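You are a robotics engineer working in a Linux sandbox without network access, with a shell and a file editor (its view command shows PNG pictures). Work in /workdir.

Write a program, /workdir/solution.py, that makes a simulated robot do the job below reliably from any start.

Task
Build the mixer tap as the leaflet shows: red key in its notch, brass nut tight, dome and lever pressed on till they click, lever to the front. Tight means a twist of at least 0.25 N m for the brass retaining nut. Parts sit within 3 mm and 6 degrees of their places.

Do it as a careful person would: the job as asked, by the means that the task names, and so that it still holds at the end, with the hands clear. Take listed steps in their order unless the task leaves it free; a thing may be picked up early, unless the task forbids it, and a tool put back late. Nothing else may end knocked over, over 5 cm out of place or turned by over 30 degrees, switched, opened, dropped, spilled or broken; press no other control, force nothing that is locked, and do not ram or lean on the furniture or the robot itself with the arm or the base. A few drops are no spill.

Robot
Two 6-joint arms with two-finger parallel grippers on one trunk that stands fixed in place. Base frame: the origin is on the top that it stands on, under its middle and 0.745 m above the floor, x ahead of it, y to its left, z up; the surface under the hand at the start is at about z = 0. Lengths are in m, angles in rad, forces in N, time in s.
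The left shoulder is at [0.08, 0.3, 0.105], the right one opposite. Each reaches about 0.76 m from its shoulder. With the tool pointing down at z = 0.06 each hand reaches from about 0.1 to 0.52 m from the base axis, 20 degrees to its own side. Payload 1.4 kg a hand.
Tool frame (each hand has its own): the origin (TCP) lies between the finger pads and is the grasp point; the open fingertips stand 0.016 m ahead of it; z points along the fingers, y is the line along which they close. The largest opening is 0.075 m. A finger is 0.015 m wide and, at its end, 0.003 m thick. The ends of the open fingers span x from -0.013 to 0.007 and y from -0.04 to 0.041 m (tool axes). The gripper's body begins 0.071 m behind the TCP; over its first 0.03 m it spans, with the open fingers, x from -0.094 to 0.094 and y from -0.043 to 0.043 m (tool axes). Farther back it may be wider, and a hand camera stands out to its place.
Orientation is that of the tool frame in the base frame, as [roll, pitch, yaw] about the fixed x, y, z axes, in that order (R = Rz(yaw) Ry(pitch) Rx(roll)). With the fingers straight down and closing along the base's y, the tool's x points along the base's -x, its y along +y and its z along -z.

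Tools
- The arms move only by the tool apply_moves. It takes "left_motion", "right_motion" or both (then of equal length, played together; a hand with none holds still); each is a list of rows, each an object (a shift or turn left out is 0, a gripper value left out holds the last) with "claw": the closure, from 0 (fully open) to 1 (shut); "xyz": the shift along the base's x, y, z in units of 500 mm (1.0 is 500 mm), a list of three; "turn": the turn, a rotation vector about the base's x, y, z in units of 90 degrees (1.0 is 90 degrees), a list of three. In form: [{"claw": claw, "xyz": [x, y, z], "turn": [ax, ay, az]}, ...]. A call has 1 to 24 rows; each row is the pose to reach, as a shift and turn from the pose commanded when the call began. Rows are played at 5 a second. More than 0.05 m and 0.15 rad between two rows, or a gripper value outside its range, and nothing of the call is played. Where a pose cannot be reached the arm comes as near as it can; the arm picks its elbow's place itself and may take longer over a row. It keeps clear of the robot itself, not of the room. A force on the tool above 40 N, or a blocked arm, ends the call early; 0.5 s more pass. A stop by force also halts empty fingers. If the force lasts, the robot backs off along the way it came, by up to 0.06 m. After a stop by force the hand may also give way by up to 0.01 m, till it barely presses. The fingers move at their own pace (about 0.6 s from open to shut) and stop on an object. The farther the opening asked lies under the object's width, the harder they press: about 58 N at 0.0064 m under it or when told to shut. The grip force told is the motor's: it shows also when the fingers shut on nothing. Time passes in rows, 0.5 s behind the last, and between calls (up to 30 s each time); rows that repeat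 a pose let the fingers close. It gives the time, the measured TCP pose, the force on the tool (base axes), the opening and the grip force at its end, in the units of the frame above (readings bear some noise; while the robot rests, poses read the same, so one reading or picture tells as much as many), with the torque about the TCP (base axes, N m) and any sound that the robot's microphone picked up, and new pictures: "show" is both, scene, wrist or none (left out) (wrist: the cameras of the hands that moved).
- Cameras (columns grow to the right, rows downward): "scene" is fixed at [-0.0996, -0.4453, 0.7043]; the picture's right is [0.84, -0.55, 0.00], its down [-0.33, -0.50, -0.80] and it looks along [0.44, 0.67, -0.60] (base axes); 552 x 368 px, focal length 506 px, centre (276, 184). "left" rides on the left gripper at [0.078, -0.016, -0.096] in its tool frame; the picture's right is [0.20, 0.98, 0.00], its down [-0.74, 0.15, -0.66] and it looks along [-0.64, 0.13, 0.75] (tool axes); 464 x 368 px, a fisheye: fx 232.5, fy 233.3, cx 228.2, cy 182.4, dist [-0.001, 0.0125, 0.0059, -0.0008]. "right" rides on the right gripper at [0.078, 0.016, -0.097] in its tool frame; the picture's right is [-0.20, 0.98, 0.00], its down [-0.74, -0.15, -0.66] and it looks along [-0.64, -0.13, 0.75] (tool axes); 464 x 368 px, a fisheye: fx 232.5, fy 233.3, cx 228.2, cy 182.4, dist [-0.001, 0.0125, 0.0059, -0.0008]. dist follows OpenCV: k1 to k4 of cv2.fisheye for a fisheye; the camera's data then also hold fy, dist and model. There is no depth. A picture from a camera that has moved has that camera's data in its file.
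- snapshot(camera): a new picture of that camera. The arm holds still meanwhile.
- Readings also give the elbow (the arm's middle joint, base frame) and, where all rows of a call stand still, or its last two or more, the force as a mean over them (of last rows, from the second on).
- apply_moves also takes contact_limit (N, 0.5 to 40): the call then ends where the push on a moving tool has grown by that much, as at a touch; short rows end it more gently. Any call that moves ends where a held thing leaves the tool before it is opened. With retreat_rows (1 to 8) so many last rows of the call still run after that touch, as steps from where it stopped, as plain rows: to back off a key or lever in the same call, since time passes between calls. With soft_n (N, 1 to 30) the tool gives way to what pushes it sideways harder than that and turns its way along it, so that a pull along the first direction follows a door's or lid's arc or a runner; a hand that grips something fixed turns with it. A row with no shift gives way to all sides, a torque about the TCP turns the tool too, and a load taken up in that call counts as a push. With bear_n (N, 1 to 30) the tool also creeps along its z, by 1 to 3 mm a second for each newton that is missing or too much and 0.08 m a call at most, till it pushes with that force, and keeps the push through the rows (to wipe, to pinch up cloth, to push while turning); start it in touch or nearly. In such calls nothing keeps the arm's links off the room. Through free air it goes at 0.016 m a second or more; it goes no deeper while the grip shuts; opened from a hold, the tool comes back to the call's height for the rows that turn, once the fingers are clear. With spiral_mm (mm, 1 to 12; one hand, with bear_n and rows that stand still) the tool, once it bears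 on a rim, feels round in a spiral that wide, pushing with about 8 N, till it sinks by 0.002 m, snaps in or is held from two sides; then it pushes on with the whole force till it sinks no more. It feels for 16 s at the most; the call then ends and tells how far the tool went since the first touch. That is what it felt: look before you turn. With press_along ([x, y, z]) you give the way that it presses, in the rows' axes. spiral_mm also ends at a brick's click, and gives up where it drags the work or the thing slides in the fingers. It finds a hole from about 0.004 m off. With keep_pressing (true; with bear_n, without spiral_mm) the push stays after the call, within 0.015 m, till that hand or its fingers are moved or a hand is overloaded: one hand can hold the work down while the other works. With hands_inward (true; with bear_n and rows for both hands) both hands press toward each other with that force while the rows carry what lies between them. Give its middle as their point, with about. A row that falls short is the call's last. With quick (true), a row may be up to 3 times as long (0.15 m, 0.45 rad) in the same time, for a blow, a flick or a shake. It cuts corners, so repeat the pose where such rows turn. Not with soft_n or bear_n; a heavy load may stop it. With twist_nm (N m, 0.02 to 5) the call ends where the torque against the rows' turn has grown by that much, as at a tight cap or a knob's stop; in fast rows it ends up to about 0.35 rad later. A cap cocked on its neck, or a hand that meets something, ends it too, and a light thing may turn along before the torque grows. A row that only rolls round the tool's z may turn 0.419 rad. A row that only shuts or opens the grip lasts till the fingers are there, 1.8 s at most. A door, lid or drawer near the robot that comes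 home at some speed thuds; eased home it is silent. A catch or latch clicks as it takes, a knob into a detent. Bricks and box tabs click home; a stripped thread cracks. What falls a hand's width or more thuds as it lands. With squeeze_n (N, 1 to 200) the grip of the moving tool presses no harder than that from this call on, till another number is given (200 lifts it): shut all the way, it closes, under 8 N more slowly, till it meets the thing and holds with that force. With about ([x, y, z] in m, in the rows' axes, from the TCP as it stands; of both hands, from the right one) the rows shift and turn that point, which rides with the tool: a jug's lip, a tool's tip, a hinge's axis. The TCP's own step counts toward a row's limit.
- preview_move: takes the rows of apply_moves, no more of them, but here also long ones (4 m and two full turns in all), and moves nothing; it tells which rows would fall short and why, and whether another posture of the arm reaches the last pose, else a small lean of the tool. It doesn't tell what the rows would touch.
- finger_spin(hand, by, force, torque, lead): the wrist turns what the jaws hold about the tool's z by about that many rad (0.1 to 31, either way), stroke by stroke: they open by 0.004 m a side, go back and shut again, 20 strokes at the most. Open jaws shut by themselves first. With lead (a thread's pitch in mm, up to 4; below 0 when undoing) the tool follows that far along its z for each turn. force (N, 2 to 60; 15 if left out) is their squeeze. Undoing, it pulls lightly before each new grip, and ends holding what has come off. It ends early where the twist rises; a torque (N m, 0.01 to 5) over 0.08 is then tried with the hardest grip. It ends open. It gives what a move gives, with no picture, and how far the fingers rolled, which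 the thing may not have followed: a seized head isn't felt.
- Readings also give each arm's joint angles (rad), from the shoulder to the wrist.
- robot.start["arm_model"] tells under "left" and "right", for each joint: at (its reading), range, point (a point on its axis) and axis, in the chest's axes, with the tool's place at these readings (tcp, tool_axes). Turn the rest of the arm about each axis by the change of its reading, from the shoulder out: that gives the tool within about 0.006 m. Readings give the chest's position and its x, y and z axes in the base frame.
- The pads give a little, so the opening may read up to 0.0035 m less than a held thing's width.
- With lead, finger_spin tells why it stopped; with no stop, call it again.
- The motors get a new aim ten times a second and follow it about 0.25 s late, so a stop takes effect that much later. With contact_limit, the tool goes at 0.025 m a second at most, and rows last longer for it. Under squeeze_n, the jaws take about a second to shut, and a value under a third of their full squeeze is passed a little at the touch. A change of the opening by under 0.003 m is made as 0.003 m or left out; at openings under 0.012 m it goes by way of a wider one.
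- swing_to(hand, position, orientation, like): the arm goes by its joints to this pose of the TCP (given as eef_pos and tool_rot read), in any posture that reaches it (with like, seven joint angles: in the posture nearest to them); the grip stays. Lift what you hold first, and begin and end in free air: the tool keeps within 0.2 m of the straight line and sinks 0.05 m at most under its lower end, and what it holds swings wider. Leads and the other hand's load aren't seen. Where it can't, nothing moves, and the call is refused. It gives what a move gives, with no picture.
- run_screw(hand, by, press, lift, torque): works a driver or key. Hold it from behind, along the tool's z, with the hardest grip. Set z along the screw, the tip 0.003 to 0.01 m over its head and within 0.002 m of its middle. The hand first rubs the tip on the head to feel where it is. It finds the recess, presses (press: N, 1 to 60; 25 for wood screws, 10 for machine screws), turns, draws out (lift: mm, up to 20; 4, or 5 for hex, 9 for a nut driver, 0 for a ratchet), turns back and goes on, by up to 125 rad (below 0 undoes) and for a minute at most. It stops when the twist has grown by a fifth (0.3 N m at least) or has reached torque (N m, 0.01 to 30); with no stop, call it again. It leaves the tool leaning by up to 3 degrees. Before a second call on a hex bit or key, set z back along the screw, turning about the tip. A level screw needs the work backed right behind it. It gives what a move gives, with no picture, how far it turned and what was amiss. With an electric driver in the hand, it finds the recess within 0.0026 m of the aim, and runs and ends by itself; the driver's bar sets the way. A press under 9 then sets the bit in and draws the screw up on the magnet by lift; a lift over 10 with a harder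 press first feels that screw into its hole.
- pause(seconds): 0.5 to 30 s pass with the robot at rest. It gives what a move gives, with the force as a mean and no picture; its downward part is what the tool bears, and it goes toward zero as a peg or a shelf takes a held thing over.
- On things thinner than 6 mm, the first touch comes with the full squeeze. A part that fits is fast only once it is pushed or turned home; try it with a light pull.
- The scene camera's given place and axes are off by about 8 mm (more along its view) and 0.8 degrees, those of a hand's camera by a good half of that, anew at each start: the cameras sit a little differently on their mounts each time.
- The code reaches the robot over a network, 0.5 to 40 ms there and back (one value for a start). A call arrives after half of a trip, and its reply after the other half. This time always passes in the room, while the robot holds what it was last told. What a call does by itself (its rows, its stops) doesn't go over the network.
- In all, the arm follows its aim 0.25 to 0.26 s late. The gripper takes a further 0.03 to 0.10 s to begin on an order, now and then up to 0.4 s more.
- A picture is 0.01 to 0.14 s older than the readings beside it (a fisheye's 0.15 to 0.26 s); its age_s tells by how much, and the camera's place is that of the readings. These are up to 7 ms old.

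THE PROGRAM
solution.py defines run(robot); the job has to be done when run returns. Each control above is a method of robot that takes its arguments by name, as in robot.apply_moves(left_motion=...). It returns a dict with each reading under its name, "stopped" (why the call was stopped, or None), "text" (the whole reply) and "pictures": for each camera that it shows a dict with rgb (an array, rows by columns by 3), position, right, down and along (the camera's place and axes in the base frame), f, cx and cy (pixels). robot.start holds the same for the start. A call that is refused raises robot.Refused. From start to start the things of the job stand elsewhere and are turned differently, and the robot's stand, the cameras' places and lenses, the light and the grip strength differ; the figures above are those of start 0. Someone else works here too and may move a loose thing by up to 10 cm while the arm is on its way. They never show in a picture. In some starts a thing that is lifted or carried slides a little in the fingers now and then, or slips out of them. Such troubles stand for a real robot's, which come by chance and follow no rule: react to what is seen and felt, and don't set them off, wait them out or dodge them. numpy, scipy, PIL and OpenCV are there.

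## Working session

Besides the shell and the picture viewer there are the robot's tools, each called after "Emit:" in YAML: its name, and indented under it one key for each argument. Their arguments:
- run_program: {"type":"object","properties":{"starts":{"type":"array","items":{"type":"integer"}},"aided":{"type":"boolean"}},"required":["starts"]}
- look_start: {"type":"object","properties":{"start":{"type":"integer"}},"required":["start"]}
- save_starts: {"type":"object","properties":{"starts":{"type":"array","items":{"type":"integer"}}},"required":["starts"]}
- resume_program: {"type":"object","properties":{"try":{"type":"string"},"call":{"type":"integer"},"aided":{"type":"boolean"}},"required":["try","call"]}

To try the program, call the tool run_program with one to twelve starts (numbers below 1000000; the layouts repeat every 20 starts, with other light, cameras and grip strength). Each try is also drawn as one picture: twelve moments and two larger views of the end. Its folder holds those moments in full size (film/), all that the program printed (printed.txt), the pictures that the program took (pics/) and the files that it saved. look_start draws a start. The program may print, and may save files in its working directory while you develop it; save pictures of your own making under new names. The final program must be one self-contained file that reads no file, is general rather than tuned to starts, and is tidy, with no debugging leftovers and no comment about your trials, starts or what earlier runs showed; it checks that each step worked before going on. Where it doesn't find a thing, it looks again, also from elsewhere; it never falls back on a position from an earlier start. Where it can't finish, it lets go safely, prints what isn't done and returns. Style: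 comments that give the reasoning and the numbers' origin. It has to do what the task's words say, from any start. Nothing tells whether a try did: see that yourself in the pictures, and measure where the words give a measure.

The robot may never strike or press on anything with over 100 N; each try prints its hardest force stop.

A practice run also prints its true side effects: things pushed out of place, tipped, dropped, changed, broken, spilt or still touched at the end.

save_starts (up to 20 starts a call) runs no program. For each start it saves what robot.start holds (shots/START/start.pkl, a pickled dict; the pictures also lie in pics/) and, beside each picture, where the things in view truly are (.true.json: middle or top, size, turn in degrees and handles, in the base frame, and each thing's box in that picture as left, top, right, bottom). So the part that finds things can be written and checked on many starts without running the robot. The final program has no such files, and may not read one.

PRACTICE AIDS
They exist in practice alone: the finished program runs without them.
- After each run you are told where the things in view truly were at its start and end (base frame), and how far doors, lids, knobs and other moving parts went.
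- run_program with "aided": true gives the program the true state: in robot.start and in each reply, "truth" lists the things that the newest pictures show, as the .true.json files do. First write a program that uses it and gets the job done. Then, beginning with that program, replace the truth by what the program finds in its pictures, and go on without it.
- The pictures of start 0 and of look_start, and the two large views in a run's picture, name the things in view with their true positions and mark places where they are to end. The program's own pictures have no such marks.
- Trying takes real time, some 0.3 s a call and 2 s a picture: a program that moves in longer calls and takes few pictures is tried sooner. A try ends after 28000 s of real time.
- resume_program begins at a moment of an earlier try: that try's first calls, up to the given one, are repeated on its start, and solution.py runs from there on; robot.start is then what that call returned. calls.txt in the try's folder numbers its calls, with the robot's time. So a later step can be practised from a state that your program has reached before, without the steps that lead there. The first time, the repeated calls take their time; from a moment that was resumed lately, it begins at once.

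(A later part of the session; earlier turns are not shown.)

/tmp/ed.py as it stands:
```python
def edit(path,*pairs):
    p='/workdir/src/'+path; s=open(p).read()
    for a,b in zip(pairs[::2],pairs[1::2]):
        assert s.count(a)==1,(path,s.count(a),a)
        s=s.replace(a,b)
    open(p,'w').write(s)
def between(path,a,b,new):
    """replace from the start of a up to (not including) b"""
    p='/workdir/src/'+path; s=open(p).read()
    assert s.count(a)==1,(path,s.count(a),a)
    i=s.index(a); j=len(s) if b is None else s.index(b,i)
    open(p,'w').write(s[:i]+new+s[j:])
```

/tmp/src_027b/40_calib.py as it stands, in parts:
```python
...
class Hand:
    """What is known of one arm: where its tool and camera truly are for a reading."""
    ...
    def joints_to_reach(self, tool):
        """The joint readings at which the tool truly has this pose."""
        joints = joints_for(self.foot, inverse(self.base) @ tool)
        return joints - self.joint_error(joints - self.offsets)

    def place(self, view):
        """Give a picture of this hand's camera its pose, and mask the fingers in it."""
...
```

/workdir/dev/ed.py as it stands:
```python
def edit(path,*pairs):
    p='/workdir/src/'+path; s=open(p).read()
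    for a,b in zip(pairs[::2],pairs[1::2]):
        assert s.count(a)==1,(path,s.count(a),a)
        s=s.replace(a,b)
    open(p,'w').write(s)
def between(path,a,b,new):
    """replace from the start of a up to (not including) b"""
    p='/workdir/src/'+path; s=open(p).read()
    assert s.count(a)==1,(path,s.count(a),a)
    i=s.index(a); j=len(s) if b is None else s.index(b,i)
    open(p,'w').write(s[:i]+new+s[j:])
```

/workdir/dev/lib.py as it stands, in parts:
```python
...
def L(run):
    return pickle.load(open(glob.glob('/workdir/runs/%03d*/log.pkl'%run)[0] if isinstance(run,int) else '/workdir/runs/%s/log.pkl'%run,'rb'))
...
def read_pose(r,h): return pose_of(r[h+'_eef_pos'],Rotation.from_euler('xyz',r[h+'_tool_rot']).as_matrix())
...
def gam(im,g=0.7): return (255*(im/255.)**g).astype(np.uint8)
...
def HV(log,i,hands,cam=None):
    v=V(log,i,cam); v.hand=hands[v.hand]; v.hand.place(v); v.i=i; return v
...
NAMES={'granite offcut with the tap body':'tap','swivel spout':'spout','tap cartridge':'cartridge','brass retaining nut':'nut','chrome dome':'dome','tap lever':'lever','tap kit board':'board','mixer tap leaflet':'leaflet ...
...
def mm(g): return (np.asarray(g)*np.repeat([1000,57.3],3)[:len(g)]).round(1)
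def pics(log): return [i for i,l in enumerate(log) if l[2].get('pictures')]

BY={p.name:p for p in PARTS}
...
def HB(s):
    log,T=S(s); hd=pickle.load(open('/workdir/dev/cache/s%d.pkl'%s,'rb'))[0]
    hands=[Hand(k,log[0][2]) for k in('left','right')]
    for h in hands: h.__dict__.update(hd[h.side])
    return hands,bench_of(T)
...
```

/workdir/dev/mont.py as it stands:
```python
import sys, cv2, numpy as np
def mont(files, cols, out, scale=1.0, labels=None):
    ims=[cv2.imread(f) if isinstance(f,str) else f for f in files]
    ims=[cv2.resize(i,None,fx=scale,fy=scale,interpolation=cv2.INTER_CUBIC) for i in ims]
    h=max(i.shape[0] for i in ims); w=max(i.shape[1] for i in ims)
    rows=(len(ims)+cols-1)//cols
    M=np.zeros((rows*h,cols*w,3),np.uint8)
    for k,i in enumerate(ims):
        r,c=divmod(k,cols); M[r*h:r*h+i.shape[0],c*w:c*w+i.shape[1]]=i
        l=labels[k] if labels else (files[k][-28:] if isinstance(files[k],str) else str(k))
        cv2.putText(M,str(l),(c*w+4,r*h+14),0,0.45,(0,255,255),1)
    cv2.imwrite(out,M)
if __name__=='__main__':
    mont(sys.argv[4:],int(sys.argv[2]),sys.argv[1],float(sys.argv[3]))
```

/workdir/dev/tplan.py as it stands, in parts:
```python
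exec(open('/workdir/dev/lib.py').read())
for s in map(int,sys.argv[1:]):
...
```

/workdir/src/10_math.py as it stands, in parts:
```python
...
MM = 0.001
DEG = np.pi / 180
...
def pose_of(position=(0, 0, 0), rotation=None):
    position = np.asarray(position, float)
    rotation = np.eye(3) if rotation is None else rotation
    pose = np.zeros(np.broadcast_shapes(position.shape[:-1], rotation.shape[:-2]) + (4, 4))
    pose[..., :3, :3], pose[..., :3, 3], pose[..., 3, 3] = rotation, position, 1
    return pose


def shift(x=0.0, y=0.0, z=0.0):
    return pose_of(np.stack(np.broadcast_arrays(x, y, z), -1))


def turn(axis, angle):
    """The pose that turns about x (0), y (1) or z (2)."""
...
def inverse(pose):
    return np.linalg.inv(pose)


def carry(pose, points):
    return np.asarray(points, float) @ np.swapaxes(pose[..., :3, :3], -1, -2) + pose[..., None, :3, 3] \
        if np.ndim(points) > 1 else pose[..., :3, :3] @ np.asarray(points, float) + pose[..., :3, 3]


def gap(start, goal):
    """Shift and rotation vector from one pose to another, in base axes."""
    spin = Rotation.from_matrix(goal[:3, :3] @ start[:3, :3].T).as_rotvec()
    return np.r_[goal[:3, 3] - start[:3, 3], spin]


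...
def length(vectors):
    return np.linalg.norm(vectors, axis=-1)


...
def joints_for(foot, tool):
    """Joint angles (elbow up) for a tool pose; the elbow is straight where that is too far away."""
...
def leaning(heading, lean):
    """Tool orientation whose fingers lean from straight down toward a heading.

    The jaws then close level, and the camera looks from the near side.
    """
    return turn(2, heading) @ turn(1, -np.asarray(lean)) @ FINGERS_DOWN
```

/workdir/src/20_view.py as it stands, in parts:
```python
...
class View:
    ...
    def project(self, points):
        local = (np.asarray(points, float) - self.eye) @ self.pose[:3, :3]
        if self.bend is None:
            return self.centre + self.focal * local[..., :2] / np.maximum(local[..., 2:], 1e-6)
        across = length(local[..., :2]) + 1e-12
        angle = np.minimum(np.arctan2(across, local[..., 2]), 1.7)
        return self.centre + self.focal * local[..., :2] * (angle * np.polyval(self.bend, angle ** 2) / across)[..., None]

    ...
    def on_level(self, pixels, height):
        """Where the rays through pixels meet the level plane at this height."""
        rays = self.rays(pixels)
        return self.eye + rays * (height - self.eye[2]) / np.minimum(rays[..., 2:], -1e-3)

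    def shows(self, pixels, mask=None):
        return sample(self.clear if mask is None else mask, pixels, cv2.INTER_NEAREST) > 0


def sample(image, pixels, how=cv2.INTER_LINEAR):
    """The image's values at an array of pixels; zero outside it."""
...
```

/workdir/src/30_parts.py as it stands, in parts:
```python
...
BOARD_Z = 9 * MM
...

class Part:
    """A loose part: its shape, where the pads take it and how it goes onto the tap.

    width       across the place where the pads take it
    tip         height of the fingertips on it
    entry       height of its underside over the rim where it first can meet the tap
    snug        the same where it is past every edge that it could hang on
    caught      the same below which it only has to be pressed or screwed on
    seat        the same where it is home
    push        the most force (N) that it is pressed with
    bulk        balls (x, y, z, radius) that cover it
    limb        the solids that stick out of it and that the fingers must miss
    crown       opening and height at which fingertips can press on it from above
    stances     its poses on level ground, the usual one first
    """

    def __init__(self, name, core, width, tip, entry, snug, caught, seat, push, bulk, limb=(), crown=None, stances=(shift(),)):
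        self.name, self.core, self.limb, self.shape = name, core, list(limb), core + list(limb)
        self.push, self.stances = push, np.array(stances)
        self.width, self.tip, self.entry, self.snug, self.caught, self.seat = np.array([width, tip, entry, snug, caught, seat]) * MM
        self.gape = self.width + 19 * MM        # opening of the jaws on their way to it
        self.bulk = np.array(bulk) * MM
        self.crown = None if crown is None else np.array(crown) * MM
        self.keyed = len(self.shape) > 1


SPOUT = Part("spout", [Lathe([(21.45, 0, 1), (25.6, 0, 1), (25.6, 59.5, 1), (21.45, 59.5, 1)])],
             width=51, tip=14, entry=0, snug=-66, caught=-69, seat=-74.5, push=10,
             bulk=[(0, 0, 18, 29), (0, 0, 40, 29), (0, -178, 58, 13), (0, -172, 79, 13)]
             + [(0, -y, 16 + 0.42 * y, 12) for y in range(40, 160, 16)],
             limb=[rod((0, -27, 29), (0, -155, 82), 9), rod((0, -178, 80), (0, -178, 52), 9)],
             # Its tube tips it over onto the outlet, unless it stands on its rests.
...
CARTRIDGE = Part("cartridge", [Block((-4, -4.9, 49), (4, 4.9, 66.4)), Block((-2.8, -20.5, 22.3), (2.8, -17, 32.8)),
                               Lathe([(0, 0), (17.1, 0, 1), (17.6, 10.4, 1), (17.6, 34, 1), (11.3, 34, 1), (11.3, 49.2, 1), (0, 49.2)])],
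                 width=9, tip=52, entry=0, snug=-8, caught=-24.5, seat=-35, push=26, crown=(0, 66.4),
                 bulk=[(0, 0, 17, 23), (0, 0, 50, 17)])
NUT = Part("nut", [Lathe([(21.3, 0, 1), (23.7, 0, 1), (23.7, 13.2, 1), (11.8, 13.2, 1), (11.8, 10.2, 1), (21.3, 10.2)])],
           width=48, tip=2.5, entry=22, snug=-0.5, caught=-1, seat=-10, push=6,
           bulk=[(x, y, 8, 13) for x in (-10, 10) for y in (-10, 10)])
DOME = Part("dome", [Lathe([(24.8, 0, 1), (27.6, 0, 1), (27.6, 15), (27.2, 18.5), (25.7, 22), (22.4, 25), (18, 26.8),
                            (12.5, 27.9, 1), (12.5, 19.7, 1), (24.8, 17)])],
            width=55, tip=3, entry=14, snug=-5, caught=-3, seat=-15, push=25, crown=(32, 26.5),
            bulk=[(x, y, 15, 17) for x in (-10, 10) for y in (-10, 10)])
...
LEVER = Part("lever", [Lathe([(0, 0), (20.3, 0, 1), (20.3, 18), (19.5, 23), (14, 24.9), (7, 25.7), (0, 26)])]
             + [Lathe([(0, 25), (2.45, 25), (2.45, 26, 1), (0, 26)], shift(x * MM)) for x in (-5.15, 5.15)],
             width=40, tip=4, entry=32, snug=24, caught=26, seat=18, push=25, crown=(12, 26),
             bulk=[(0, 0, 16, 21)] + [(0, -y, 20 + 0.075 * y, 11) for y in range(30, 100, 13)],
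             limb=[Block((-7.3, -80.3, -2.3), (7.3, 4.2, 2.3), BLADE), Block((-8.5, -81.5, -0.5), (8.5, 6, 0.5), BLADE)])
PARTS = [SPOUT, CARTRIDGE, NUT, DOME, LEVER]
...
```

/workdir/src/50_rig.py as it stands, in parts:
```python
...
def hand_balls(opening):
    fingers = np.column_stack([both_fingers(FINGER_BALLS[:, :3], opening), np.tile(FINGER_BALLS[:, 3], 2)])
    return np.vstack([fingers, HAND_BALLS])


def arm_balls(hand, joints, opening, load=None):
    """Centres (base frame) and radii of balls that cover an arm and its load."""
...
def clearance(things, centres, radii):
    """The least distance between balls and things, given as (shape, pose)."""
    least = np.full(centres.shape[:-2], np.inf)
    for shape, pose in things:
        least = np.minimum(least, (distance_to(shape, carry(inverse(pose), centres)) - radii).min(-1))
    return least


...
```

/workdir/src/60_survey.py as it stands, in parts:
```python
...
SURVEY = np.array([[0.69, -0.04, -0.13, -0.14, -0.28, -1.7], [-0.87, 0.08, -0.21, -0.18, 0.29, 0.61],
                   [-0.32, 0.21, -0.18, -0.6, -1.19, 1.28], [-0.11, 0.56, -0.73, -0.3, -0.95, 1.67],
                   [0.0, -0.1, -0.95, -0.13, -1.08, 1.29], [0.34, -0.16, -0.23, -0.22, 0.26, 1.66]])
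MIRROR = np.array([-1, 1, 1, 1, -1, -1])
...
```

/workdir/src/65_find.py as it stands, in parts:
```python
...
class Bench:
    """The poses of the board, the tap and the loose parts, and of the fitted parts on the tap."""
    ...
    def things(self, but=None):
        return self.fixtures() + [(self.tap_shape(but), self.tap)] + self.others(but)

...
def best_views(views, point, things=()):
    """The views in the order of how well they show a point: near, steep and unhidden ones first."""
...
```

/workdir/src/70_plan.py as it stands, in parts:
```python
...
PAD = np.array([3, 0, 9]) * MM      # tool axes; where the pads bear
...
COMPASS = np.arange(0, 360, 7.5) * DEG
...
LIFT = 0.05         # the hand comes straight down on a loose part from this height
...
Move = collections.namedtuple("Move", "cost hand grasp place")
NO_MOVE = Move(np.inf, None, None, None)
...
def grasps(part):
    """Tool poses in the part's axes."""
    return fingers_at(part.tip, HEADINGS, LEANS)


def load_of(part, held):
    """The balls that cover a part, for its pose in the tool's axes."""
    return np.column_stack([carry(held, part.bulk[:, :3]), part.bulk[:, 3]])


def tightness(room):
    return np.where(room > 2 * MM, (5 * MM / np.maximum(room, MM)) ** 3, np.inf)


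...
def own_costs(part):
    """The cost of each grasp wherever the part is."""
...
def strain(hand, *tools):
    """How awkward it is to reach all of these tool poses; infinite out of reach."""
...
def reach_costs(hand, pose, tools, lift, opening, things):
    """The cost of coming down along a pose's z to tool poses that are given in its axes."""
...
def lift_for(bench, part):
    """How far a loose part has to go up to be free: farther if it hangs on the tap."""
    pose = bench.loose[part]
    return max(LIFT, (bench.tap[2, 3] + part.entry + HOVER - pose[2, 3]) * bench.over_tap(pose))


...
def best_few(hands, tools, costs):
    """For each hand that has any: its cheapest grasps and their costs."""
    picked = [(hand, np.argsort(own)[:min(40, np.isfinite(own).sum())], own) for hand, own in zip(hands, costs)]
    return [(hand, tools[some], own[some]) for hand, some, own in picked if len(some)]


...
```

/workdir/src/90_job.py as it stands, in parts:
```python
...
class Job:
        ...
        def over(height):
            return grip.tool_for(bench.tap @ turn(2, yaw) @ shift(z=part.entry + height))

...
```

Emit:
run_program:
  starts: [2,4,10,13,14,15,16,17,0,7]
  aided: true

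```text
start 2: the program ran to its end; ended at 509 s after 262 calls; force stops 0; side effects: none; picture: runs/029_start2/film.png
truly, at the start (base frame, m): granite offcut with the tap body middle [0.277, 0.084, 0.078], turned 2.0 degrees; swivel spout middle [0.415, 0.421, 0.034], turned 94.0 degrees; tap cartridge middle [0.431, -0.067, 0.043], turned -99.0 degrees; brass retaining nut middle [0.405, -0.19, 0.016], turned -90.0 degrees; chrome dome middle [0.305, -0.19, 0.023], turned -90.0 degrees; tap lever middle [0.294, -0.1, 0.025], turned -90.0 degrees; tap kit board middle [0.335, 0.11, 0.032], turned -90.0 degrees; mixer tap leaflet middle [0.599, 0.114, 0.133], turned -88.0 degrees
truly, at the end (base frame, m): granite offcut with the tap body middle [0.277, 0.084, 0.078], turned 2.0 degrees; swivel spout middle [0.428, 0.213, 0.036], turned 47.0 degrees; tap cartridge middle [0.418, -0.132, 0.043], turned -98.0 degrees; brass retaining nut middle [0.402, -0.05, 0.016], turned 100.0 degrees; chrome dome middle [0.326, 0.061, 0.055], turned -60.0 degrees; tap lever middle [0.291, -0.069, 0.025], turned -63.0 degrees; tap kit board middle [0.335, 0.11, 0.032], turned -90.0 degrees
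cartridge the cartridge is not where it was
cartridge ([0.409, -0.14, 0.043], -98.0, 0, 0.009)
lever stopped in row 4 (right hand): the held thing left the tool
lever ([0.291, -0.069, 0.025], -63.0, 0, 0.009)
dome dropped
dome ([0.326, 0.061, 0.055], -60.0, 0, 0.041)
nut dropped
nut ([0.402, -0.05, 0.016], 100.0, 180, 0.009)
spout dropped
spout ([0.428, 0.213, 0.036], 47.0, 17, -0.038)
real 743 s

start 4: the program ran to its end; ended at 508 s after 262 calls; force stops 0; side effects: tap cartridge was dropped, not set down; tap spout was dropped, not set down; picture: runs/029_start4/film.png
truly, at the start (base frame, m): granite offcut with the tap body middle [0.282, -0.167, 0.078], turned 127.0 degrees; swivel spout middle [0.421, 0.133, 0.037], turned -175.0 degrees; tap cartridge middle [0.391, -0.394, 0.043], turned -91.0 degrees; brass retaining nut middle [0.409, -0.471, 0.016], turned -155.0 degrees; chrome dome middle [0.292, -0.483, 0.023], turned -91.0 degrees; tap lever middle [0.282, -0.393, 0.025], turned -91.0 degrees
truly, at the end (base frame, m): granite offcut with the tap body middle [0.282, -0.167, 0.078], turned 127.0 degrees; swivel spout middle [0.421, 0.029, 0.029], turned 86.0 degrees; tap cartridge middle [0.467, -0.434, 0.028], turned -115.0 degrees; brass retaining nut middle [0.41, -0.407, 0.016], turned -146.0 degrees; chrome dome middle [0.304, -0.257, 0.055], turned -43.0 degrees; tap lever middle [0.278, -0.429, 0.025], turned -41.0 degrees; tap kit board middle [0.325, -0.183, 0.032], turned -91.0 degrees; mixer tap leaflet middle [0.608, -0.251, 0.133], turned -90.0 degrees
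cartridge dropped
cartridge ([0.467, -0.434, 0.028], -115.0, 90, 0.002)
lever dropped
lever ([0.279, -0.429, 0.025], -41.0, 0, 0.009)
dome dropped
dome ([0.304, -0.257, 0.055], -43.0, 0, 0.041)
nut dropped
nut ([0.41, -0.407, 0.016], -146.0, 0, 0.009)
spout dropped
spout ([0.421, 0.029, 0.029], 86.0, 92, -0.007)
real 729 s

start 10: the program ran to its end; ended at 434 s after 229 calls; force stops 0; side effects: none; picture: runs/029_start10/film.png
truly, at the start (base frame, m): granite offcut with the tap body middle [0.335, -0.018, 0.078], turned 166.0 degrees; swivel spout middle [0.367, 0.243, 0.043], turned 60.0 degrees; tap cartridge middle [0.321, -0.167, 0.045], turned 6.0 degrees; brass retaining nut middle [0.453, -0.326, 0.016], turned -18.0 degrees; chrome dome middle [0.339, -0.346, 0.023], turned -90.0 degrees; tap lever middle [0.388, -0.227, 0.025], turned 88.0 degrees; tap kit board middle [0.368, -0.046, 0.032], turned -90.0 degrees; mixer tap leaflet middle [0.657, 0.006, 0.133], turned -90.0 degrees
truly, at the end (base frame, m): granite offcut with the tap body middle [0.335, -0.018, 0.078], turned 166.0 degrees; swivel spout middle [0.382, 0.239, 0.038], turned 60.0 degrees; tap cartridge middle [0.394, -0.289, 0.026], turned 88.0 degrees; brass retaining nut middle [0.366, -0.093, 0.05], turned 23.0 degrees; chrome dome middle [0.371, -0.163, 0.025], turned -55.0 degrees; tap lever middle [0.37, -0.255, 0.025], turned 78.0 degrees
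cartridge dropped
cartridge ([0.394, -0.293, 0.025], 88.0, 90, 0.0)
lever stopped in row 3 (right hand): the held thing left the tool
survey stopped in row 1 (right hand): the held thing left the tool
dome dropped
dome ([0.371, -0.163, 0.025], -55.0, 0, 0.011)
nut dropped
nut ([0.366, -0.093, 0.05], 23.0, 6, 0.04)
spout stopped in row 1 (left hand): the held thing left the tool
spout ([0.382, 0.239, 0.038], 60.0, 16, -0.036)
real 675 s

start 13: the program ran to its end; ended at 533 s after 275 calls; force stops 0; side effects: tap nut was dropped, not set down; tap cartridge was dropped, not set down; picture: runs/029_start13/film.png
truly, at the start (base frame, m): granite offcut with the tap body middle [0.367, 0.14, 0.078], turned -168.0 degrees; swivel spout middle [0.317, 0.454, 0.037], turned -83.0 degrees; tap cartridge middle [0.467, -0.014, 0.043], turned -171.0 degrees; brass retaining nut middle [0.419, -0.154, 0.016], turned -92.0 degrees; chrome dome middle [0.326, -0.13, 0.023], turned -114.0 degrees; tap lever middle [0.312, -0.06, 0.025], turned -92.0 degrees; tap kit board middle [0.36, 0.148, 0.032], turned -92.0 degrees; mixer tap leaflet middle [0.658, 0.179, 0.133], turned -90.0 degrees
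truly, at the end (base frame, m): granite offcut with the tap body middle [0.367, 0.14, 0.078], turned -168.0 degrees; swivel spout middle [0.303, 0.238, 0.045], turned -65.0 degrees; tap cartridge middle [0.516, 0.002, 0.025], turned 52.0 degrees; brass retaining nut middle [0.537, 0.077, 0.007], turned -136.0 degrees; chrome dome middle [0.259, -0.11, 0.023], turned -105.0 degrees; tap lever middle [0.282, 0.096, 0.053], turned 15.0 degrees; tap kit board middle [0.36, 0.148, 0.032], turned -92.0 degrees
cartridge dropped
cartridge ([0.516, 0.002, 0.025], 52.0, 91, -0.001)
lever dropped
lever ([0.282, 0.096, 0.053], 15.0, 177, 0.034)
dome dropped
dome ([0.259, -0.11, 0.023], -105.0, 180, 0.009)
nut dropped
nut ([0.537, 0.077, 0.007], -136.0, 0, 0.0)
spout dropped
spout ([0.303, 0.238, 0.045], -65.0, 90, -0.008)
real 767 s

start 14: the program ran to its end; ended at 551 s after 273 calls; force stops 0; side effects: tap nut was dropped, not set down; tap cartridge was dropped, not set down; picture: runs/029_start14/film.png
truly, at the start (base frame, m): granite offcut with the tap body middle [0.331, 0.116, 0.078], turned 87.0 degrees; swivel spout middle [0.397, 0.393, 0.037], turned 142.0 degrees; tap cartridge middle [0.476, -0.094, 0.043], turned 171.0 degrees; brass retaining nut middle [0.428, -0.232, 0.016], turned -90.0 degrees; chrome dome middle [0.328, -0.232, 0.023], turned -90.0 degrees; tap lever middle [0.317, -0.142, 0.025], turned -90.0 degrees; tap kit board middle [0.357, 0.068, 0.032], turned -90.0 degrees; mixer tap leaflet middle [0.641, -0.01, 0.133], turned -86.0 degrees
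truly, at the end (base frame, m): granite offcut with the tap body middle [0.331, 0.116, 0.078], turned 87.0 degrees; swivel spout middle [0.4, 0.168, 0.054], turned 161.0 degrees; tap cartridge middle [0.495, -0.008, 0.026], turned 89.0 degrees; brass retaining nut middle [0.341, 0.079, 0.048], turned -48.0 degrees; chrome dome middle [0.359, -0.105, 0.023], turned 60.0 degrees; tap lever middle [0.219, -0.087, 0.015], turned -46.0 degrees
cartridge dropped
cartridge ([0.495, -0.008, 0.026], 89.0, 90, 0.0)
lever dropped
lever ([0.219, -0.087, 0.015], -46.0, 23, -0.023)
dome dropped
dome ([0.359, -0.105, 0.023], 60.0, 180, 0.009)
nut dropped
nut ([0.341, 0.079, 0.048], -48.0, 0, 0.041)
spout dropped
spout ([0.4, 0.168, 0.054], 161.0, 90, 0.012)
real 750 s

start 15: the program ran to its end; ended at 518 s after 264 calls; force stops 0; side effects: tap dome is still touched; tap cartridge was dropped, not set down; tap lever was dropped, not set down; picture: runs/029_start15/film.png
truly, at the start (base frame, m): granite offcut with the tap body middle [0.335, 0.138, 0.078], turned -167.0 degrees; swivel spout middle [0.31, 0.375, 0.038], turned -22.0 degrees; tap cartridge middle [0.39, -0.02, 0.043], turned -100.0 degrees; brass retaining nut middle [0.398, -0.16, 0.016], turned -12.0 degrees; chrome dome middle [0.305, -0.14, 0.023], turned -90.0 degrees; tap lever middle [0.294, -0.05, 0.025], turned -90.0 degrees; tap kit board middle [0.335, 0.16, 0.032], turned -90.0 degrees; mixer tap leaflet middle [0.595, 0.116, 0.133], turned -90.0 degrees
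truly, at the end (base frame, m): granite offcut with the tap body middle [0.335, 0.138, 0.078], turned -167.0 degrees; swivel spout middle [0.294, 0.295, 0.038], turned -68.0 degrees; tap cartridge middle [0.536, -0.124, 0.017], turned 21.0 degrees; brass retaining nut middle [0.413, -0.066, 0.016], turned -2.0 degrees; chrome dome middle [0.054, -0.053, 0.021], turned -22.0 degrees; tap lever middle [0.24, -0.05, 0.034], turned -102.0 degrees; tap kit board middle [0.335, 0.16, 0.032], turned -90.0 degrees
cartridge dropped
cartridge ([0.536, -0.124, 0.017], 21.0, 94, -0.01)
lever dropped
lever ([0.239, -0.049, 0.035], -103.0, 10, 0.008)
dome dropped
dome ([0.054, -0.052, 0.022], -21.0, 142, -0.01)
nut dropped
nut ([0.413, -0.066, 0.016], -2.0, 0, 0.009)
spout dropped
spout ([0.294, 0.295, 0.038], -68.0, 16, -0.036)
real 828 s

start 16: the program ran to its end; ended at 517 s after 274 calls; force stops 0; side effects: tap cartridge was dropped, not set down; tap spout was dropped, not set down; tap nut was dropped, not set down; picture: runs/029_start16/film.png
truly, at the start (base frame, m): granite offcut with the tap body middle [0.285, 0.186, 0.078], turned -90.0 degrees; swivel spout middle [0.281, 0.423, 0.037], turned -8.0 degrees; tap cartridge middle [0.422, 0.081, 0.043], turned 178.0 degrees; brass retaining nut middle [0.385, -0.092, 0.016], turned -23.0 degrees; chrome dome middle [0.274, -0.114, 0.023], turned -90.0 degrees; tap lever middle [0.264, -0.024, 0.025], turned -90.0 degrees; tap kit board middle [0.305, 0.186, 0.032], turned -90.0 degrees; mixer tap leaflet middle [0.583, 0.078, 0.133], turned -87.0 degrees
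truly, at the end (base frame, m): granite offcut with the tap body middle [0.285, 0.186, 0.078], turned -90.0 degrees; swivel spout middle [0.334, 0.417, 0.036], turned 103.0 degrees; tap cartridge middle [0.455, 0.125, 0.025], turned 36.0 degrees; brass retaining nut middle [0.412, 0.101, 0.016], turned -175.0 degrees; chrome dome middle [0.476, 0.01, 0.027], turned 5.0 degrees; tap lever middle [0.27, 0.037, 0.018], turned -87.0 degrees; tap kit board middle [0.305, 0.186, 0.032], turned -90.0 degrees
cartridge dropped
cartridge ([0.455, 0.125, 0.025], 36.0, 90, 0.0)
lever dropped
lever ([0.27, 0.038, 0.018], -87.0, 18, -0.017)
dome dropped
dome ([0.476, 0.01, 0.027], 5.0, 161, 0.001)
nut dropped
nut ([0.412, 0.101, 0.016], -175.0, 180, 0.009)
spout dropped
spout ([0.334, 0.417, 0.036], 103.0, 91, 0.009)
real 707 s

start 17: the program ran to its end; ended at 506 s after 254 calls; force stops 0; side effects: tap cartridge was dropped, not set down; tap spout was dropped, not set down; picture: runs/029_start17/film.png
truly, at the start (base frame, m): granite offcut with the tap body middle [0.338, -0.11, 0.078], turned 91.0 degrees; swivel spout middle [0.389, 0.179, 0.034], turned 83.0 degrees; tap cartridge middle [0.372, -0.329, 0.043], turned -91.0 degrees; brass retaining nut middle [0.373, -0.419, 0.016], turned -91.0 degrees; chrome dome middle [0.273, -0.418, 0.023], turned -91.0 degrees; tap lever middle [0.263, -0.327, 0.025], turned -91.0 degrees; tap kit board middle [0.306, -0.118, 0.032], turned -91.0 degrees; mixer tap leaflet middle [0.61, -0.185, 0.133], turned -89.0 degrees
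truly, at the end (base frame, m): granite offcut with the tap body middle [0.338, -0.11, 0.078], turned 91.0 degrees; swivel spout middle [0.439, 0.067, 0.034], turned 88.0 degrees; tap cartridge middle [0.298, -0.275, 0.025], turned -58.0 degrees; brass retaining nut middle [0.377, -0.216, 0.048], turned -53.0 degrees; chrome dome middle [0.486, -0.331, 0.015], turned 84.0 degrees; tap lever middle [0.352, -0.375, 0.025], turned 4.0 degrees; tap kit board middle [0.306, -0.118, 0.032], turned -91.0 degrees
cartridge dropped
cartridge ([0.298, -0.275, 0.025], -58.0, 93, -0.002)
lever dropped
lever ([0.356, -0.369, 0.025], 3.0, 0, 0.009)
dome dropped
dome ([0.486, -0.331, 0.015], 84.0, 178, -0.001)
nut dropped
nut ([0.377, -0.216, 0.048], -53.0, 0, 0.041)
spout dropped
spout ([0.439, 0.067, 0.034], 88.0, 19, -0.045)
real 718 s

start 0: the program ran to its end; ended at 556 s after 274 calls; force stops 0; side effects: tap cartridge was dropped, not set down; tap lever was dropped, not set down; picture: runs/029_start0/film.png
truly, at the start (base frame, m): granite offcut with the tap body middle [0.337, 0.249, 0.078], turned -67.0 degrees; swivel spout middle [0.364, 0.46, 0.055], turned -90.0 degrees; tap cartridge middle [0.322, 0.057, 0.044], turned -64.0 degrees; brass retaining nut middle [0.455, -0.09, 0.016], turned -90.0 degrees; chrome dome middle [0.355, -0.09, 0.023], turned -90.0 degrees; tap lever middle [0.344, 0.0, 0.025], turned -90.0 degrees; tap kit board middle [0.385, 0.21, 0.032], turned -90.0 degrees; mixer tap leaflet middle [0.652, 0.214, 0.133], turned -90.0 degrees
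truly, at the end (base frame, m): granite offcut with the tap body middle [0.337, 0.249, 0.078], turned -67.0 degrees; swivel spout middle [0.364, 0.461, 0.055], turned -90.0 degrees; chrome dome middle [0.433, 0.053, 0.024], turned -61.0 degrees; tap lever middle [0.358, 0.199, 0.053], turned 108.0 degrees; tap kit board middle [0.385, 0.21, 0.032], turned -90.0 degrees
cartridge stopped in row 6 (left hand): the held thing left the tool
cartridge ([0.319, 0.026, 0.035], -40.0, 69, 0.0)
lever dropped
lever ([0.358, 0.199, 0.053], 108.0, 177, 0.034)
dome dropped
dome ([0.433, 0.053, 0.024], -61.0, 2, 0.009)
nut the nut is not where it was
nut ([0.404, -0.087, 0.016], -89.0, 0, 0.009)
spout stopped in row 1 (left hand): the held thing left the tool
spout ([0.364, 0.461, 0.055], -90.0, 0, 0.009)
real 831 s

start 7: the program ran to its end; ended at 525 s after 271 calls; force stops 0; side effects: tap cartridge was dropped, not set down; tap spout was dropped, not set down; picture: runs/029_start7/film.png
truly, at the start (base frame, m): granite offcut with the tap body middle [0.369, 0.087, 0.078], turned 8.0 degrees; swivel spout middle [0.369, 0.49, 0.037], turned 94.0 degrees; tap cartridge middle [0.433, -0.043, 0.043], turned -88.0 degrees; brass retaining nut middle [0.445, -0.112, 0.016], turned 36.0 degrees; chrome dome middle [0.338, -0.137, 0.023], turned -88.0 degrees; tap lever middle [0.324, -0.047, 0.025], turned -88.0 degrees; tap kit board middle [0.357, 0.164, 0.032], turned -88.0 degrees; mixer tap leaflet middle [0.644, 0.157, 0.133], turned -89.0 degrees
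truly, at the end (base frame, m): granite offcut with the tap body middle [0.369, 0.087, 0.078], turned 8.0 degrees; swivel spout middle [0.293, 0.044, 0.057], turned -38.0 degrees; tap cartridge middle [0.358, 0.079, 0.075], turned 10.0 degrees; brass retaining nut middle [0.444, -0.082, 0.016], turned 38.0 degrees; chrome dome middle [0.331, -0.118, 0.023], turned -97.0 degrees; tap lever middle [0.317, -0.072, 0.025], turned -98.0 degrees; tap kit board middle [0.357, 0.164, 0.032], turned -88.0 degrees
cartridge dropped
cartridge ([0.358, 0.079, 0.075], 10.0, 0, 0.041)
lever dropped
lever ([0.321, -0.052, 0.025], -91.0, 0, 0.009)
dome dropped
dome ([0.341, -0.097, 0.023], -95.0, 0, 0.009)
nut dropped
nut ([0.444, -0.082, 0.016], 38.0, 0, 0.009)
spout dropped
spout ([0.293, 0.044, 0.057], -38.0, 90, 0.02)
real 755 s
```

```bash
cd /workdir
cat > dev/dropdata.py <<'EOF'
import os
def drop_cases():
    out=[]
    for run in sorted(glob.glob('/workdir/runs/029_start*'),key=lambda r:int(r.split('start')[-1])):
        run=run.split('/')[-1]; log=L(run); prev=None
        for f in sorted(glob.glob('/workdir/runs/%s/state*.pkl'%run),key=lambda f:int(f.split('state')[-1][:-4])):
            n=int(f.split('state')[-1][:-4]); d=pickle.load(open(f,'rb'))
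            if d['tag'] not in('survey','dropped'): continue
            idx=[]
            for i in pics(log):
                if 0<i<=n:
                    side=list(log[i][2]['pictures'])[0]; q=joints_for(np.array(d['hands'][side=='right']['foot']),read_pose(log[i][2],side))
                    if np.abs(SURVEY*(MIRROR if side=='right' else 1)-q).max(1).min()<0.12 and (prev is None or i>prev[0]): idx.append(i)
            idx=idx[-12:] if prev else idx[:12]
            name='%s_%d'%(run,n); T={}
            for i in idx: T.update({NAMES.get(t['name']):t for t in log[i][2]['truth']})
            small=[{k:v for k,v in log[i][2].items() if k!='text'} for i in idx]
            pickle.dump((d,small,T),open('/workdir/dev/cache/drop_%s.pkl'%name,'wb'))
            if prev: out.append((name,prev[1],d['more'][0]))
            prev=(n,name)
    return out
_f='/workdir/dev/cache/drops.pkl'
if not os.path.exists(_f): pickle.dump(drop_cases(),open(_f,'wb'))
DROPS=pickle.load(open(_f,'rb'))
def survey_of(name):
    d,small,T=pickle.load(open('/workdir/dev/cache/drop_%s.pkl'%name,'rb')); hands={}
    for hd in d['hands']:
        h=Hand.__new__(Hand); h.__dict__.update(hd); hands[h.side]=h
    log=[('',{},r) for r in small]
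    b=Bench(); b.board=d['board']; b.tap=d['tap']; b.loose={BY[k]:v for k,v in d['loose'].items()}; b.fitted={BY[k]:v for k,v in d['fitted'].items()}; b.lost=set()
    return hands,b,[HV(log,i,hands) for i in range(len(log))],T
EOF
cat > /tmp/v.py <<'EOF'
exec(open('/workdir/dev/lib.py').read()); exec(open('/workdir/dev/dropdata.py').read())
print(len(DROPS))
def changes(view,old):
    px=np.stack(np.meshgrid(np.arange(view.rgb.shape[1]),np.arange(view.rgb.shape[0])),-1)
    there=old.project(view.on_level(px,BOARD_Z)); tones=sample(old.tones,there)
    ok=view.clear*old.shows(there)
    k=np.ones((3,3),np.uint8)
    beyond=np.maximum(np.maximum(cv2.erode(tones,k)-view.tones,view.tones-cv2.dilate(tones,k)),0)
    c=length(beyond)/(np.minimum(tones[...,0],view.tones[...,0])+25)
    return c*ok
ims=[]
for k in (int(a) for a in sys.argv[1:]):
    name,prev,part=DROPS[k]; h,b,V1,T=survey_of(name); _,_,V0,_=survey_of(prev); print(name,part,T.get(part),len(V1),len(V0))
    for v in best_views(V1,np.array(T[part]['centre']))[:2]:
        old=min(V0,key=lambda o:length(gap(o.pose,v.pose))); print(mm(gap(old.pose,v.pose)))
        c=changes(v,old); ims+=[gam(v.rgb[...,::-1]),cv2.cvtColor(np.clip(c*1000,0,255).astype(np.uint8),cv2.COLOR_GRAY2BGR)]
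cv2.imwrite('/workdir/viz/a.png',np.vstack([np.hstack(ims[i:i+4]) for i in range(0,len(ims),4)]))
EOF
OMP_NUM_THREADS=1 python3 /tmp/v.py 10 26 27
```

```text
49
029_start4_76 cartridge {'name': 'tap cartridge', 'centre': [0.467, -0.434, 0.028], 'size': [0.035, 0.038, 0.067], 'yaw': -115.0, 'tilt': 90, 'foot_top_z': [0.002, 0.053]} 12 12
[-3.3  0.3 -1.1  0.2 -0.2  0.7]
[-0.9 -1.   1.3 -0.  -0.5  0. ]
029_start13_181 dome {'name': 'chrome dome', 'centre': [0.259, -0.11, 0.023], 'size': [0.056, 0.056, 0.028], 'yaw': -105.0, 'tilt': 180, 'foot_top_z': [0.009, 0.038]} 12 12
[-2.3 -2.9 -4.4  0.2 -0.2  0.2]
[-2.  -0.4  0.7 -0.2 -0.3 -0.2]
029_start13_227 nut {'name': 'brass retaining nut', 'centre': [0.537, 0.077, 0.007], 'size': [0.048, 0.048, 0.014], 'yaw': -136.0, 'tilt': 0, 'foot_top_z': [0.0, 0.014]} 12 12
[ 5.4  2.8 -2.5  0.1  0.2  0. ]
[-0.5 -1.3 -0.3  0.4 -0.3 -0.1]
```

View /workdir/viz/a.png

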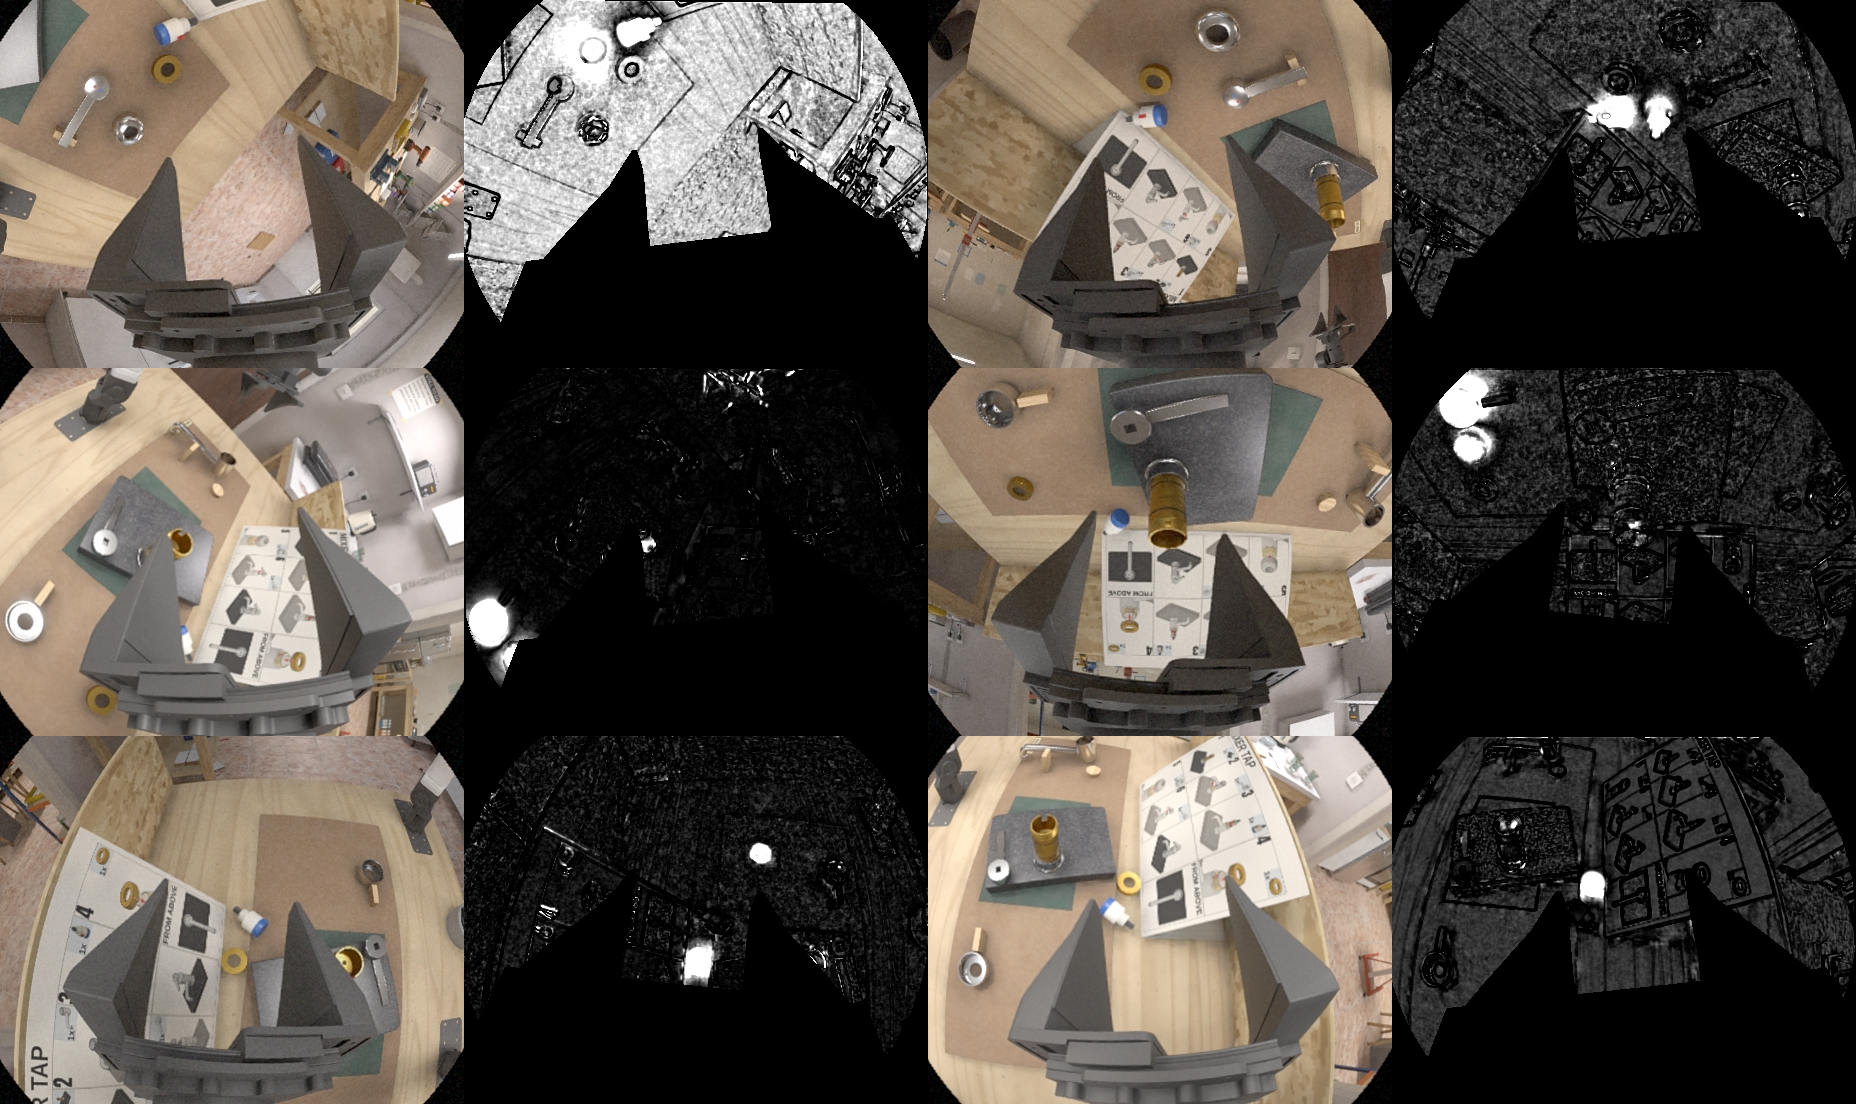

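```bash
cd /workdir; cp -r src /tmp/src_029; cat > /tmp/e4.py <<'EOF'
exec(open('/workdir/dev/ed.py').read())
edit('30_parts.py',
'''    bulk        balls''','''    waist       a round place (pose, with z along it, and width) to take it by when it has fallen over
    bulk        balls''',
'push, bulk, limb=()','push, waist, bulk, limb=()',
'''        self.gape = self.width + 19 * MM        # opening of the jaws on their way to it
''','''        self.waist, self.waist_width = waist[0], waist[1] * MM
        self.gape = self.width + GAPE
''',
'class Part:','''GAPE = 19 * MM      # by so much the jaws are wider than a thing on their way to it


class Part:''',
'seat=-74.5, push=10,','seat=-74.5, push=10,\n             waist=(shift(0, -65 * MM, 44.7 * MM) @ turn(0, 67.5 * DEG), 18),',
'crown=(0, 66.4),\n                 bulk','crown=(0, 66.4),\n                 waist=(shift(z=13 * MM), 35), bulk',
'seat=-10, push=6,','seat=-10, push=6, waist=(shift(z=3 * MM), 48),',
'crown=(32, 26.5),','crown=(32, 26.5), waist=(shift(z=8 * MM), 55),',
'crown=(12, 26),','crown=(12, 26), waist=(shift(z=9 * MM), 40),')
EOF
python3 /tmp/e4.py
cat > src/75_rescue.py <<'EOF'


# ---------------------------------------------------------------- parts that have fallen over
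# One hand takes such a part as it lies and holds it out, and the other takes it over the right way up.

def balls_at(tools, opening):
    """Centres of the balls that cover a hand at tool poses, and their radii."""
    balls = hand_balls(opening)
    return carry(tools, balls[:, :3]), balls[:, 3]


@functools.lru_cache(None)
def waist_grasps(part):
    """Tool poses in a part's axes that take its waist from any side, with all else of it clear."""
    headings, leans = (grid.ravel() for grid in np.meshgrid(COMPASS[::2], np.arange(-175, 180, 10) * DEG))
    tools = part.waist @ leaning(headings, leans) @ shift(*-PAD)
    room = np.min([clearance([(part.shape, shift())], *balls_at(tools @ shift(z=-back), part.waist_width + more))
                   for back, more in ((0, 0.6 * GAPE), (0, GAPE), (0.015, GAPE), (0.03, GAPE))], 0)
    return tools[room > 2 * MM]


def sharing_costs(part, first):
    """The cost of each usual grasp while the other hand holds the waist; first is that hand's pose in the part's axes."""
    costs = own_costs(part).copy()
    some = np.isfinite(costs)
    # The second hand comes down with open jaws and shuts; then the first opens and backs off.
    stages = [(0, 0, lift, GAPE) for lift in (0.03, 0.015, 0)] + [(back, GAPE, 0, 0) for back in (0, 0.015, 0.03)]
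    room = np.inf
    for back, more, lift, gape in stages:
        own, own_radii = balls_at(first @ shift(z=-back), part.waist_width + more)
        other, radii = balls_at(shift(z=lift) @ grasps(part)[some], part.width + gape)
        room = np.minimum(room, (length(other[:, :, None] - own) - radii[:, None] - own_radii).min((1, 2)))
    costs[some] += tightness(room / 2)
    return costs


def meeting(hands, giver, bench, part, first):
    """Where a hand with this grasp best holds a part out, and how the other takes it: a Move."""
    taker, costs = hands[giver is hands[0]], sharing_costs(part, first)
    rng = np.random.default_rng(0)
    poses = pose_of(rng.uniform((0.22, -0.12, 0.2), (0.4, 0.12, 0.34), (6000, 3)), Rotation.random(6000, rng).as_matrix())
    giving = strain(giver, poses @ first, poses @ first @ shift(z=-LIFT))
    poses, giving = poses[np.isfinite(giving)], giving[np.isfinite(giving)]
    for _, tools, costs in best_few([taker], grasps(part), [costs]):
        total = giving[:, None] + costs + strain(taker, poses[:, None] @ tools, poses[:, None] @ shift(z=LIFT) @ tools)
        for i, k in zip(*np.unravel_index(np.argsort(total, None)[:300], total.shape)):
            arms = [arm_balls(giver, giver.joints_to_reach(poses[i] @ first), part.waist_width, load_of(part, inverse(first))),
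                    arm_balls(taker, taker.joints_to_reach(poses[i] @ tools[k]), part.gape)]
            if np.isfinite(total[i, k]) and min(clearance(bench.things(part), *arm) for arm in arms) > 0.025:
                return Move(total[i, k], taker, tools[k], poses[i])
    return NO_MOVE


def plan_rescue(hands, bench, part):
    """The best way to take a fallen part such that the other hand can take it over."""
    pose, tools = bench.loose[part], waist_grasps(part)
    level = pose_of(pose[:3, 3])
    lying = inverse(level) @ pose @ tools
    # The camera sees best at the usual lean, and the jaws should close level.
    awkward = (length(lying[:, 2, :3] - leaning(0, 16 * DEG)[2, :3]) / 0.3) ** 2
    costs = [awkward + reach_costs(hand, level, lying, lift_for(bench, part), part.waist_width + GAPE, bench.things()) for hand in hands]
    picks = sorted(((cost, hand.side, k, hand, tool) for hand, some, own in best_few(hands, tools, costs)
                    for k, (tool, cost) in enumerate(zip(some, own))))
    best = NO_MOVE
    for cost, _, _, hand, tool in picks[:12]:
        total = cost + meeting(hands, hand, bench, part, tool).cost
        best = Move(total, hand, tool, None) if total < best.cost else best
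    return best
EOF
cat > /tmp/v.py <<'EOF'
exec(open('/workdir/dev/lib.py').read())
hands,b=HB(2)
for p in PARTS: print(p.name,len(waist_grasps(p)))
lie={SPOUT:shift(z=0.0256)@turn(1,90*DEG),CARTRIDGE:shift(z=0.0176)@turn(1,90*DEG),NUT:shift(z=0.0132)@turn(1,np.pi),DOME:shift(z=0.028)@turn(1,np.pi),LEVER:shift(z=0.03)@turn(1,np.pi)}
for part in PARTS:
    for yaw in (0,100,200,280):
        bb=copy.copy(b); bb.loose={part:shift(0.3,-0.2,0.009)@turn(2,yaw*DEG)@lie[part]}
        t=time.time(); m=plan_rescue(hands,bb,part)
        if m.hand is None: print(part.name,yaw,'none'); continue
        mt=meeting(hands,m.hand,bb,part,m.grasp); T=bb.loose[part]@m.grasp
        A,B=mt.place@m.grasp,mt.place@mt.grasp
        print(part.name,yaw,m.hand.side,'%.1f %.1f'%(m.cost,mt.cost),'pick z',T[:3,2].round(2),'meet',mt.place[:3,3].round(2),'giver z',A[:3,2].round(2),'taker z',B[:3,2].round(2),'%.1fs'%(time.time()-t))
EOF
OMP_NUM_THREADS=1 python3 /tmp/v.py
```

```text
spout 322
cartridge 740
nut 864
dome 864
lever 573
spout 0 right 1.6 0.9 pick z [ 0.1  -0.24 -0.97] meet [ 0.22 -0.05  0.25] giver z [ 0.57  0.6  -0.55] taker z [ 0.34 -0.88 -0.33] 1.2s
spout 100 right 1.4 0.9 pick z [ 0.22  0.14 -0.97] meet [ 0.22 -0.05  0.25] giver z [ 0.57  0.6  -0.55] taker z [ 0.34 -0.88 -0.33] 1.2s
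spout 200 right 1.8 0.9 pick z [-0.17  0.19 -0.97] meet [ 0.22 -0.05  0.25] giver z [ 0.57  0.6  -0.55] taker z [ 0.34 -0.88 -0.33] 1.2s
spout 280 right 6.0 3.9 pick z [-0.07 -0.05 -1.  ] meet [0.22 0.03 0.21] giver z [ 0.38  0.85 -0.37] taker z [-0.03 -0.65 -0.76] 1.2s
cartridge 0 right 2.4 0.4 pick z [ 0.26 -0.25 -0.93] meet [ 0.28 -0.04  0.22] giver z [ 0.38  0.8  -0.46] taker z [ 0.61 -0.71 -0.35] 0.5s
cartridge 100 right 1.8 0.7 pick z [ 0.02 -0.09 -1.  ] meet [ 0.34 -0.04  0.33] giver z [ 0.7   0.6  -0.38] taker z [ 0.55 -0.79  0.28] 0.5s
cartridge 200 right 1.4 0.9 pick z [ 0.24  0.09 -0.97] meet [ 0.34 -0.04  0.33] giver z [ 0.81  0.47 -0.33] taker z [ 0.49 -0.82  0.3 ] 0.4s
cartridge 280 right 1.6 0.9 pick z [-0.04  0.25 -0.97] meet [ 0.34 -0.04  0.33] giver z [ 0.81  0.47 -0.33] taker z [ 0.49 -0.82  0.3 ] 0.4s
nut 0 right 3.2 2.5 pick z [ 0.41  0.11 -0.91] meet [ 0.23 -0.03  0.31] giver z [ 0.42  0.9  -0.1 ] taker z [ 0.2  -0.94  0.26] 1.9s
nut 100 right 3.2 2.8 pick z [ 0.23  0.11 -0.97] meet [0.24 0.04 0.32] giver z [0.28 0.89 0.37] taker z [ 0.2  -0.83 -0.52] 2.0s
nut 200 right 3.8 3.3 pick z [ 0.25 -0.04 -0.97] meet [0.23 0.03 0.3 ] giver z [0.19 0.93 0.32] taker z [ 0.27 -0.88 -0.4 ] 1.9s
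nut 280 right 3.9 3.3 pick z [ 0.09  0.24 -0.97] meet [0.23 0.03 0.3 ] giver z [0.19 0.93 0.32] taker z [ 0.27 -0.88 -0.4 ] 1.9s
dome 0 right 3.1 2.4 pick z [ 0.41  0.11 -0.91] meet [ 0.23 -0.03  0.31] giver z [ 0.42  0.9  -0.1 ] taker z [ 0.2  -0.94  0.26] 2.0s
dome 100 right 3.1 2.3 pick z [ 0.38  0.18 -0.91] meet [0.24 0.04 0.32] giver z [0.43 0.81 0.41] taker z [ 0.2  -0.83 -0.52] 2.0s
dome 200 right 3.5 2.8 pick z [ 0.4   0.14 -0.91] meet [0.22 0.01 0.33] giver z [0.06 1.   0.04] taker z [ 0.45 -0.88  0.15] 1.9s
dome 280 right 3.8 3.0 pick z [ 0.38  0.18 -0.91] meet [ 0.23 -0.02  0.28] giver z [0.42 0.88 0.21] taker z [ 0.12 -0.99  0.11] 2.0s
lever 0 right 3.5 2.7 pick z [ 0.37  0.21 -0.91] meet [ 0.23 -0.03  0.31] giver z [0.43 0.9  0.01] taker z [ 0.19 -0.92  0.34] 0.9s
lever 100 right 4.4 3.7 pick z [ 0.17 -0.2  -0.97] meet [ 0.23 -0.01  0.33] giver z [0.54 0.79 0.28] taker z [-0.09 -0.86 -0.5 ] 0.9s
lever 200 right 3.8 3.2 pick z [ 0.25 -0.04 -0.97] meet [0.23 0.03 0.3 ] giver z [0.19 0.93 0.32] taker z [ 0.36 -0.81 -0.47] 0.8s
lever 280 right 3.9 3.2 pick z [ 0.09  0.24 -0.97] meet [0.23 0.03 0.3 ] giver z [0.19 0.93 0.32] taker z [ 0.36 -0.81 -0.47] 0.9s
```

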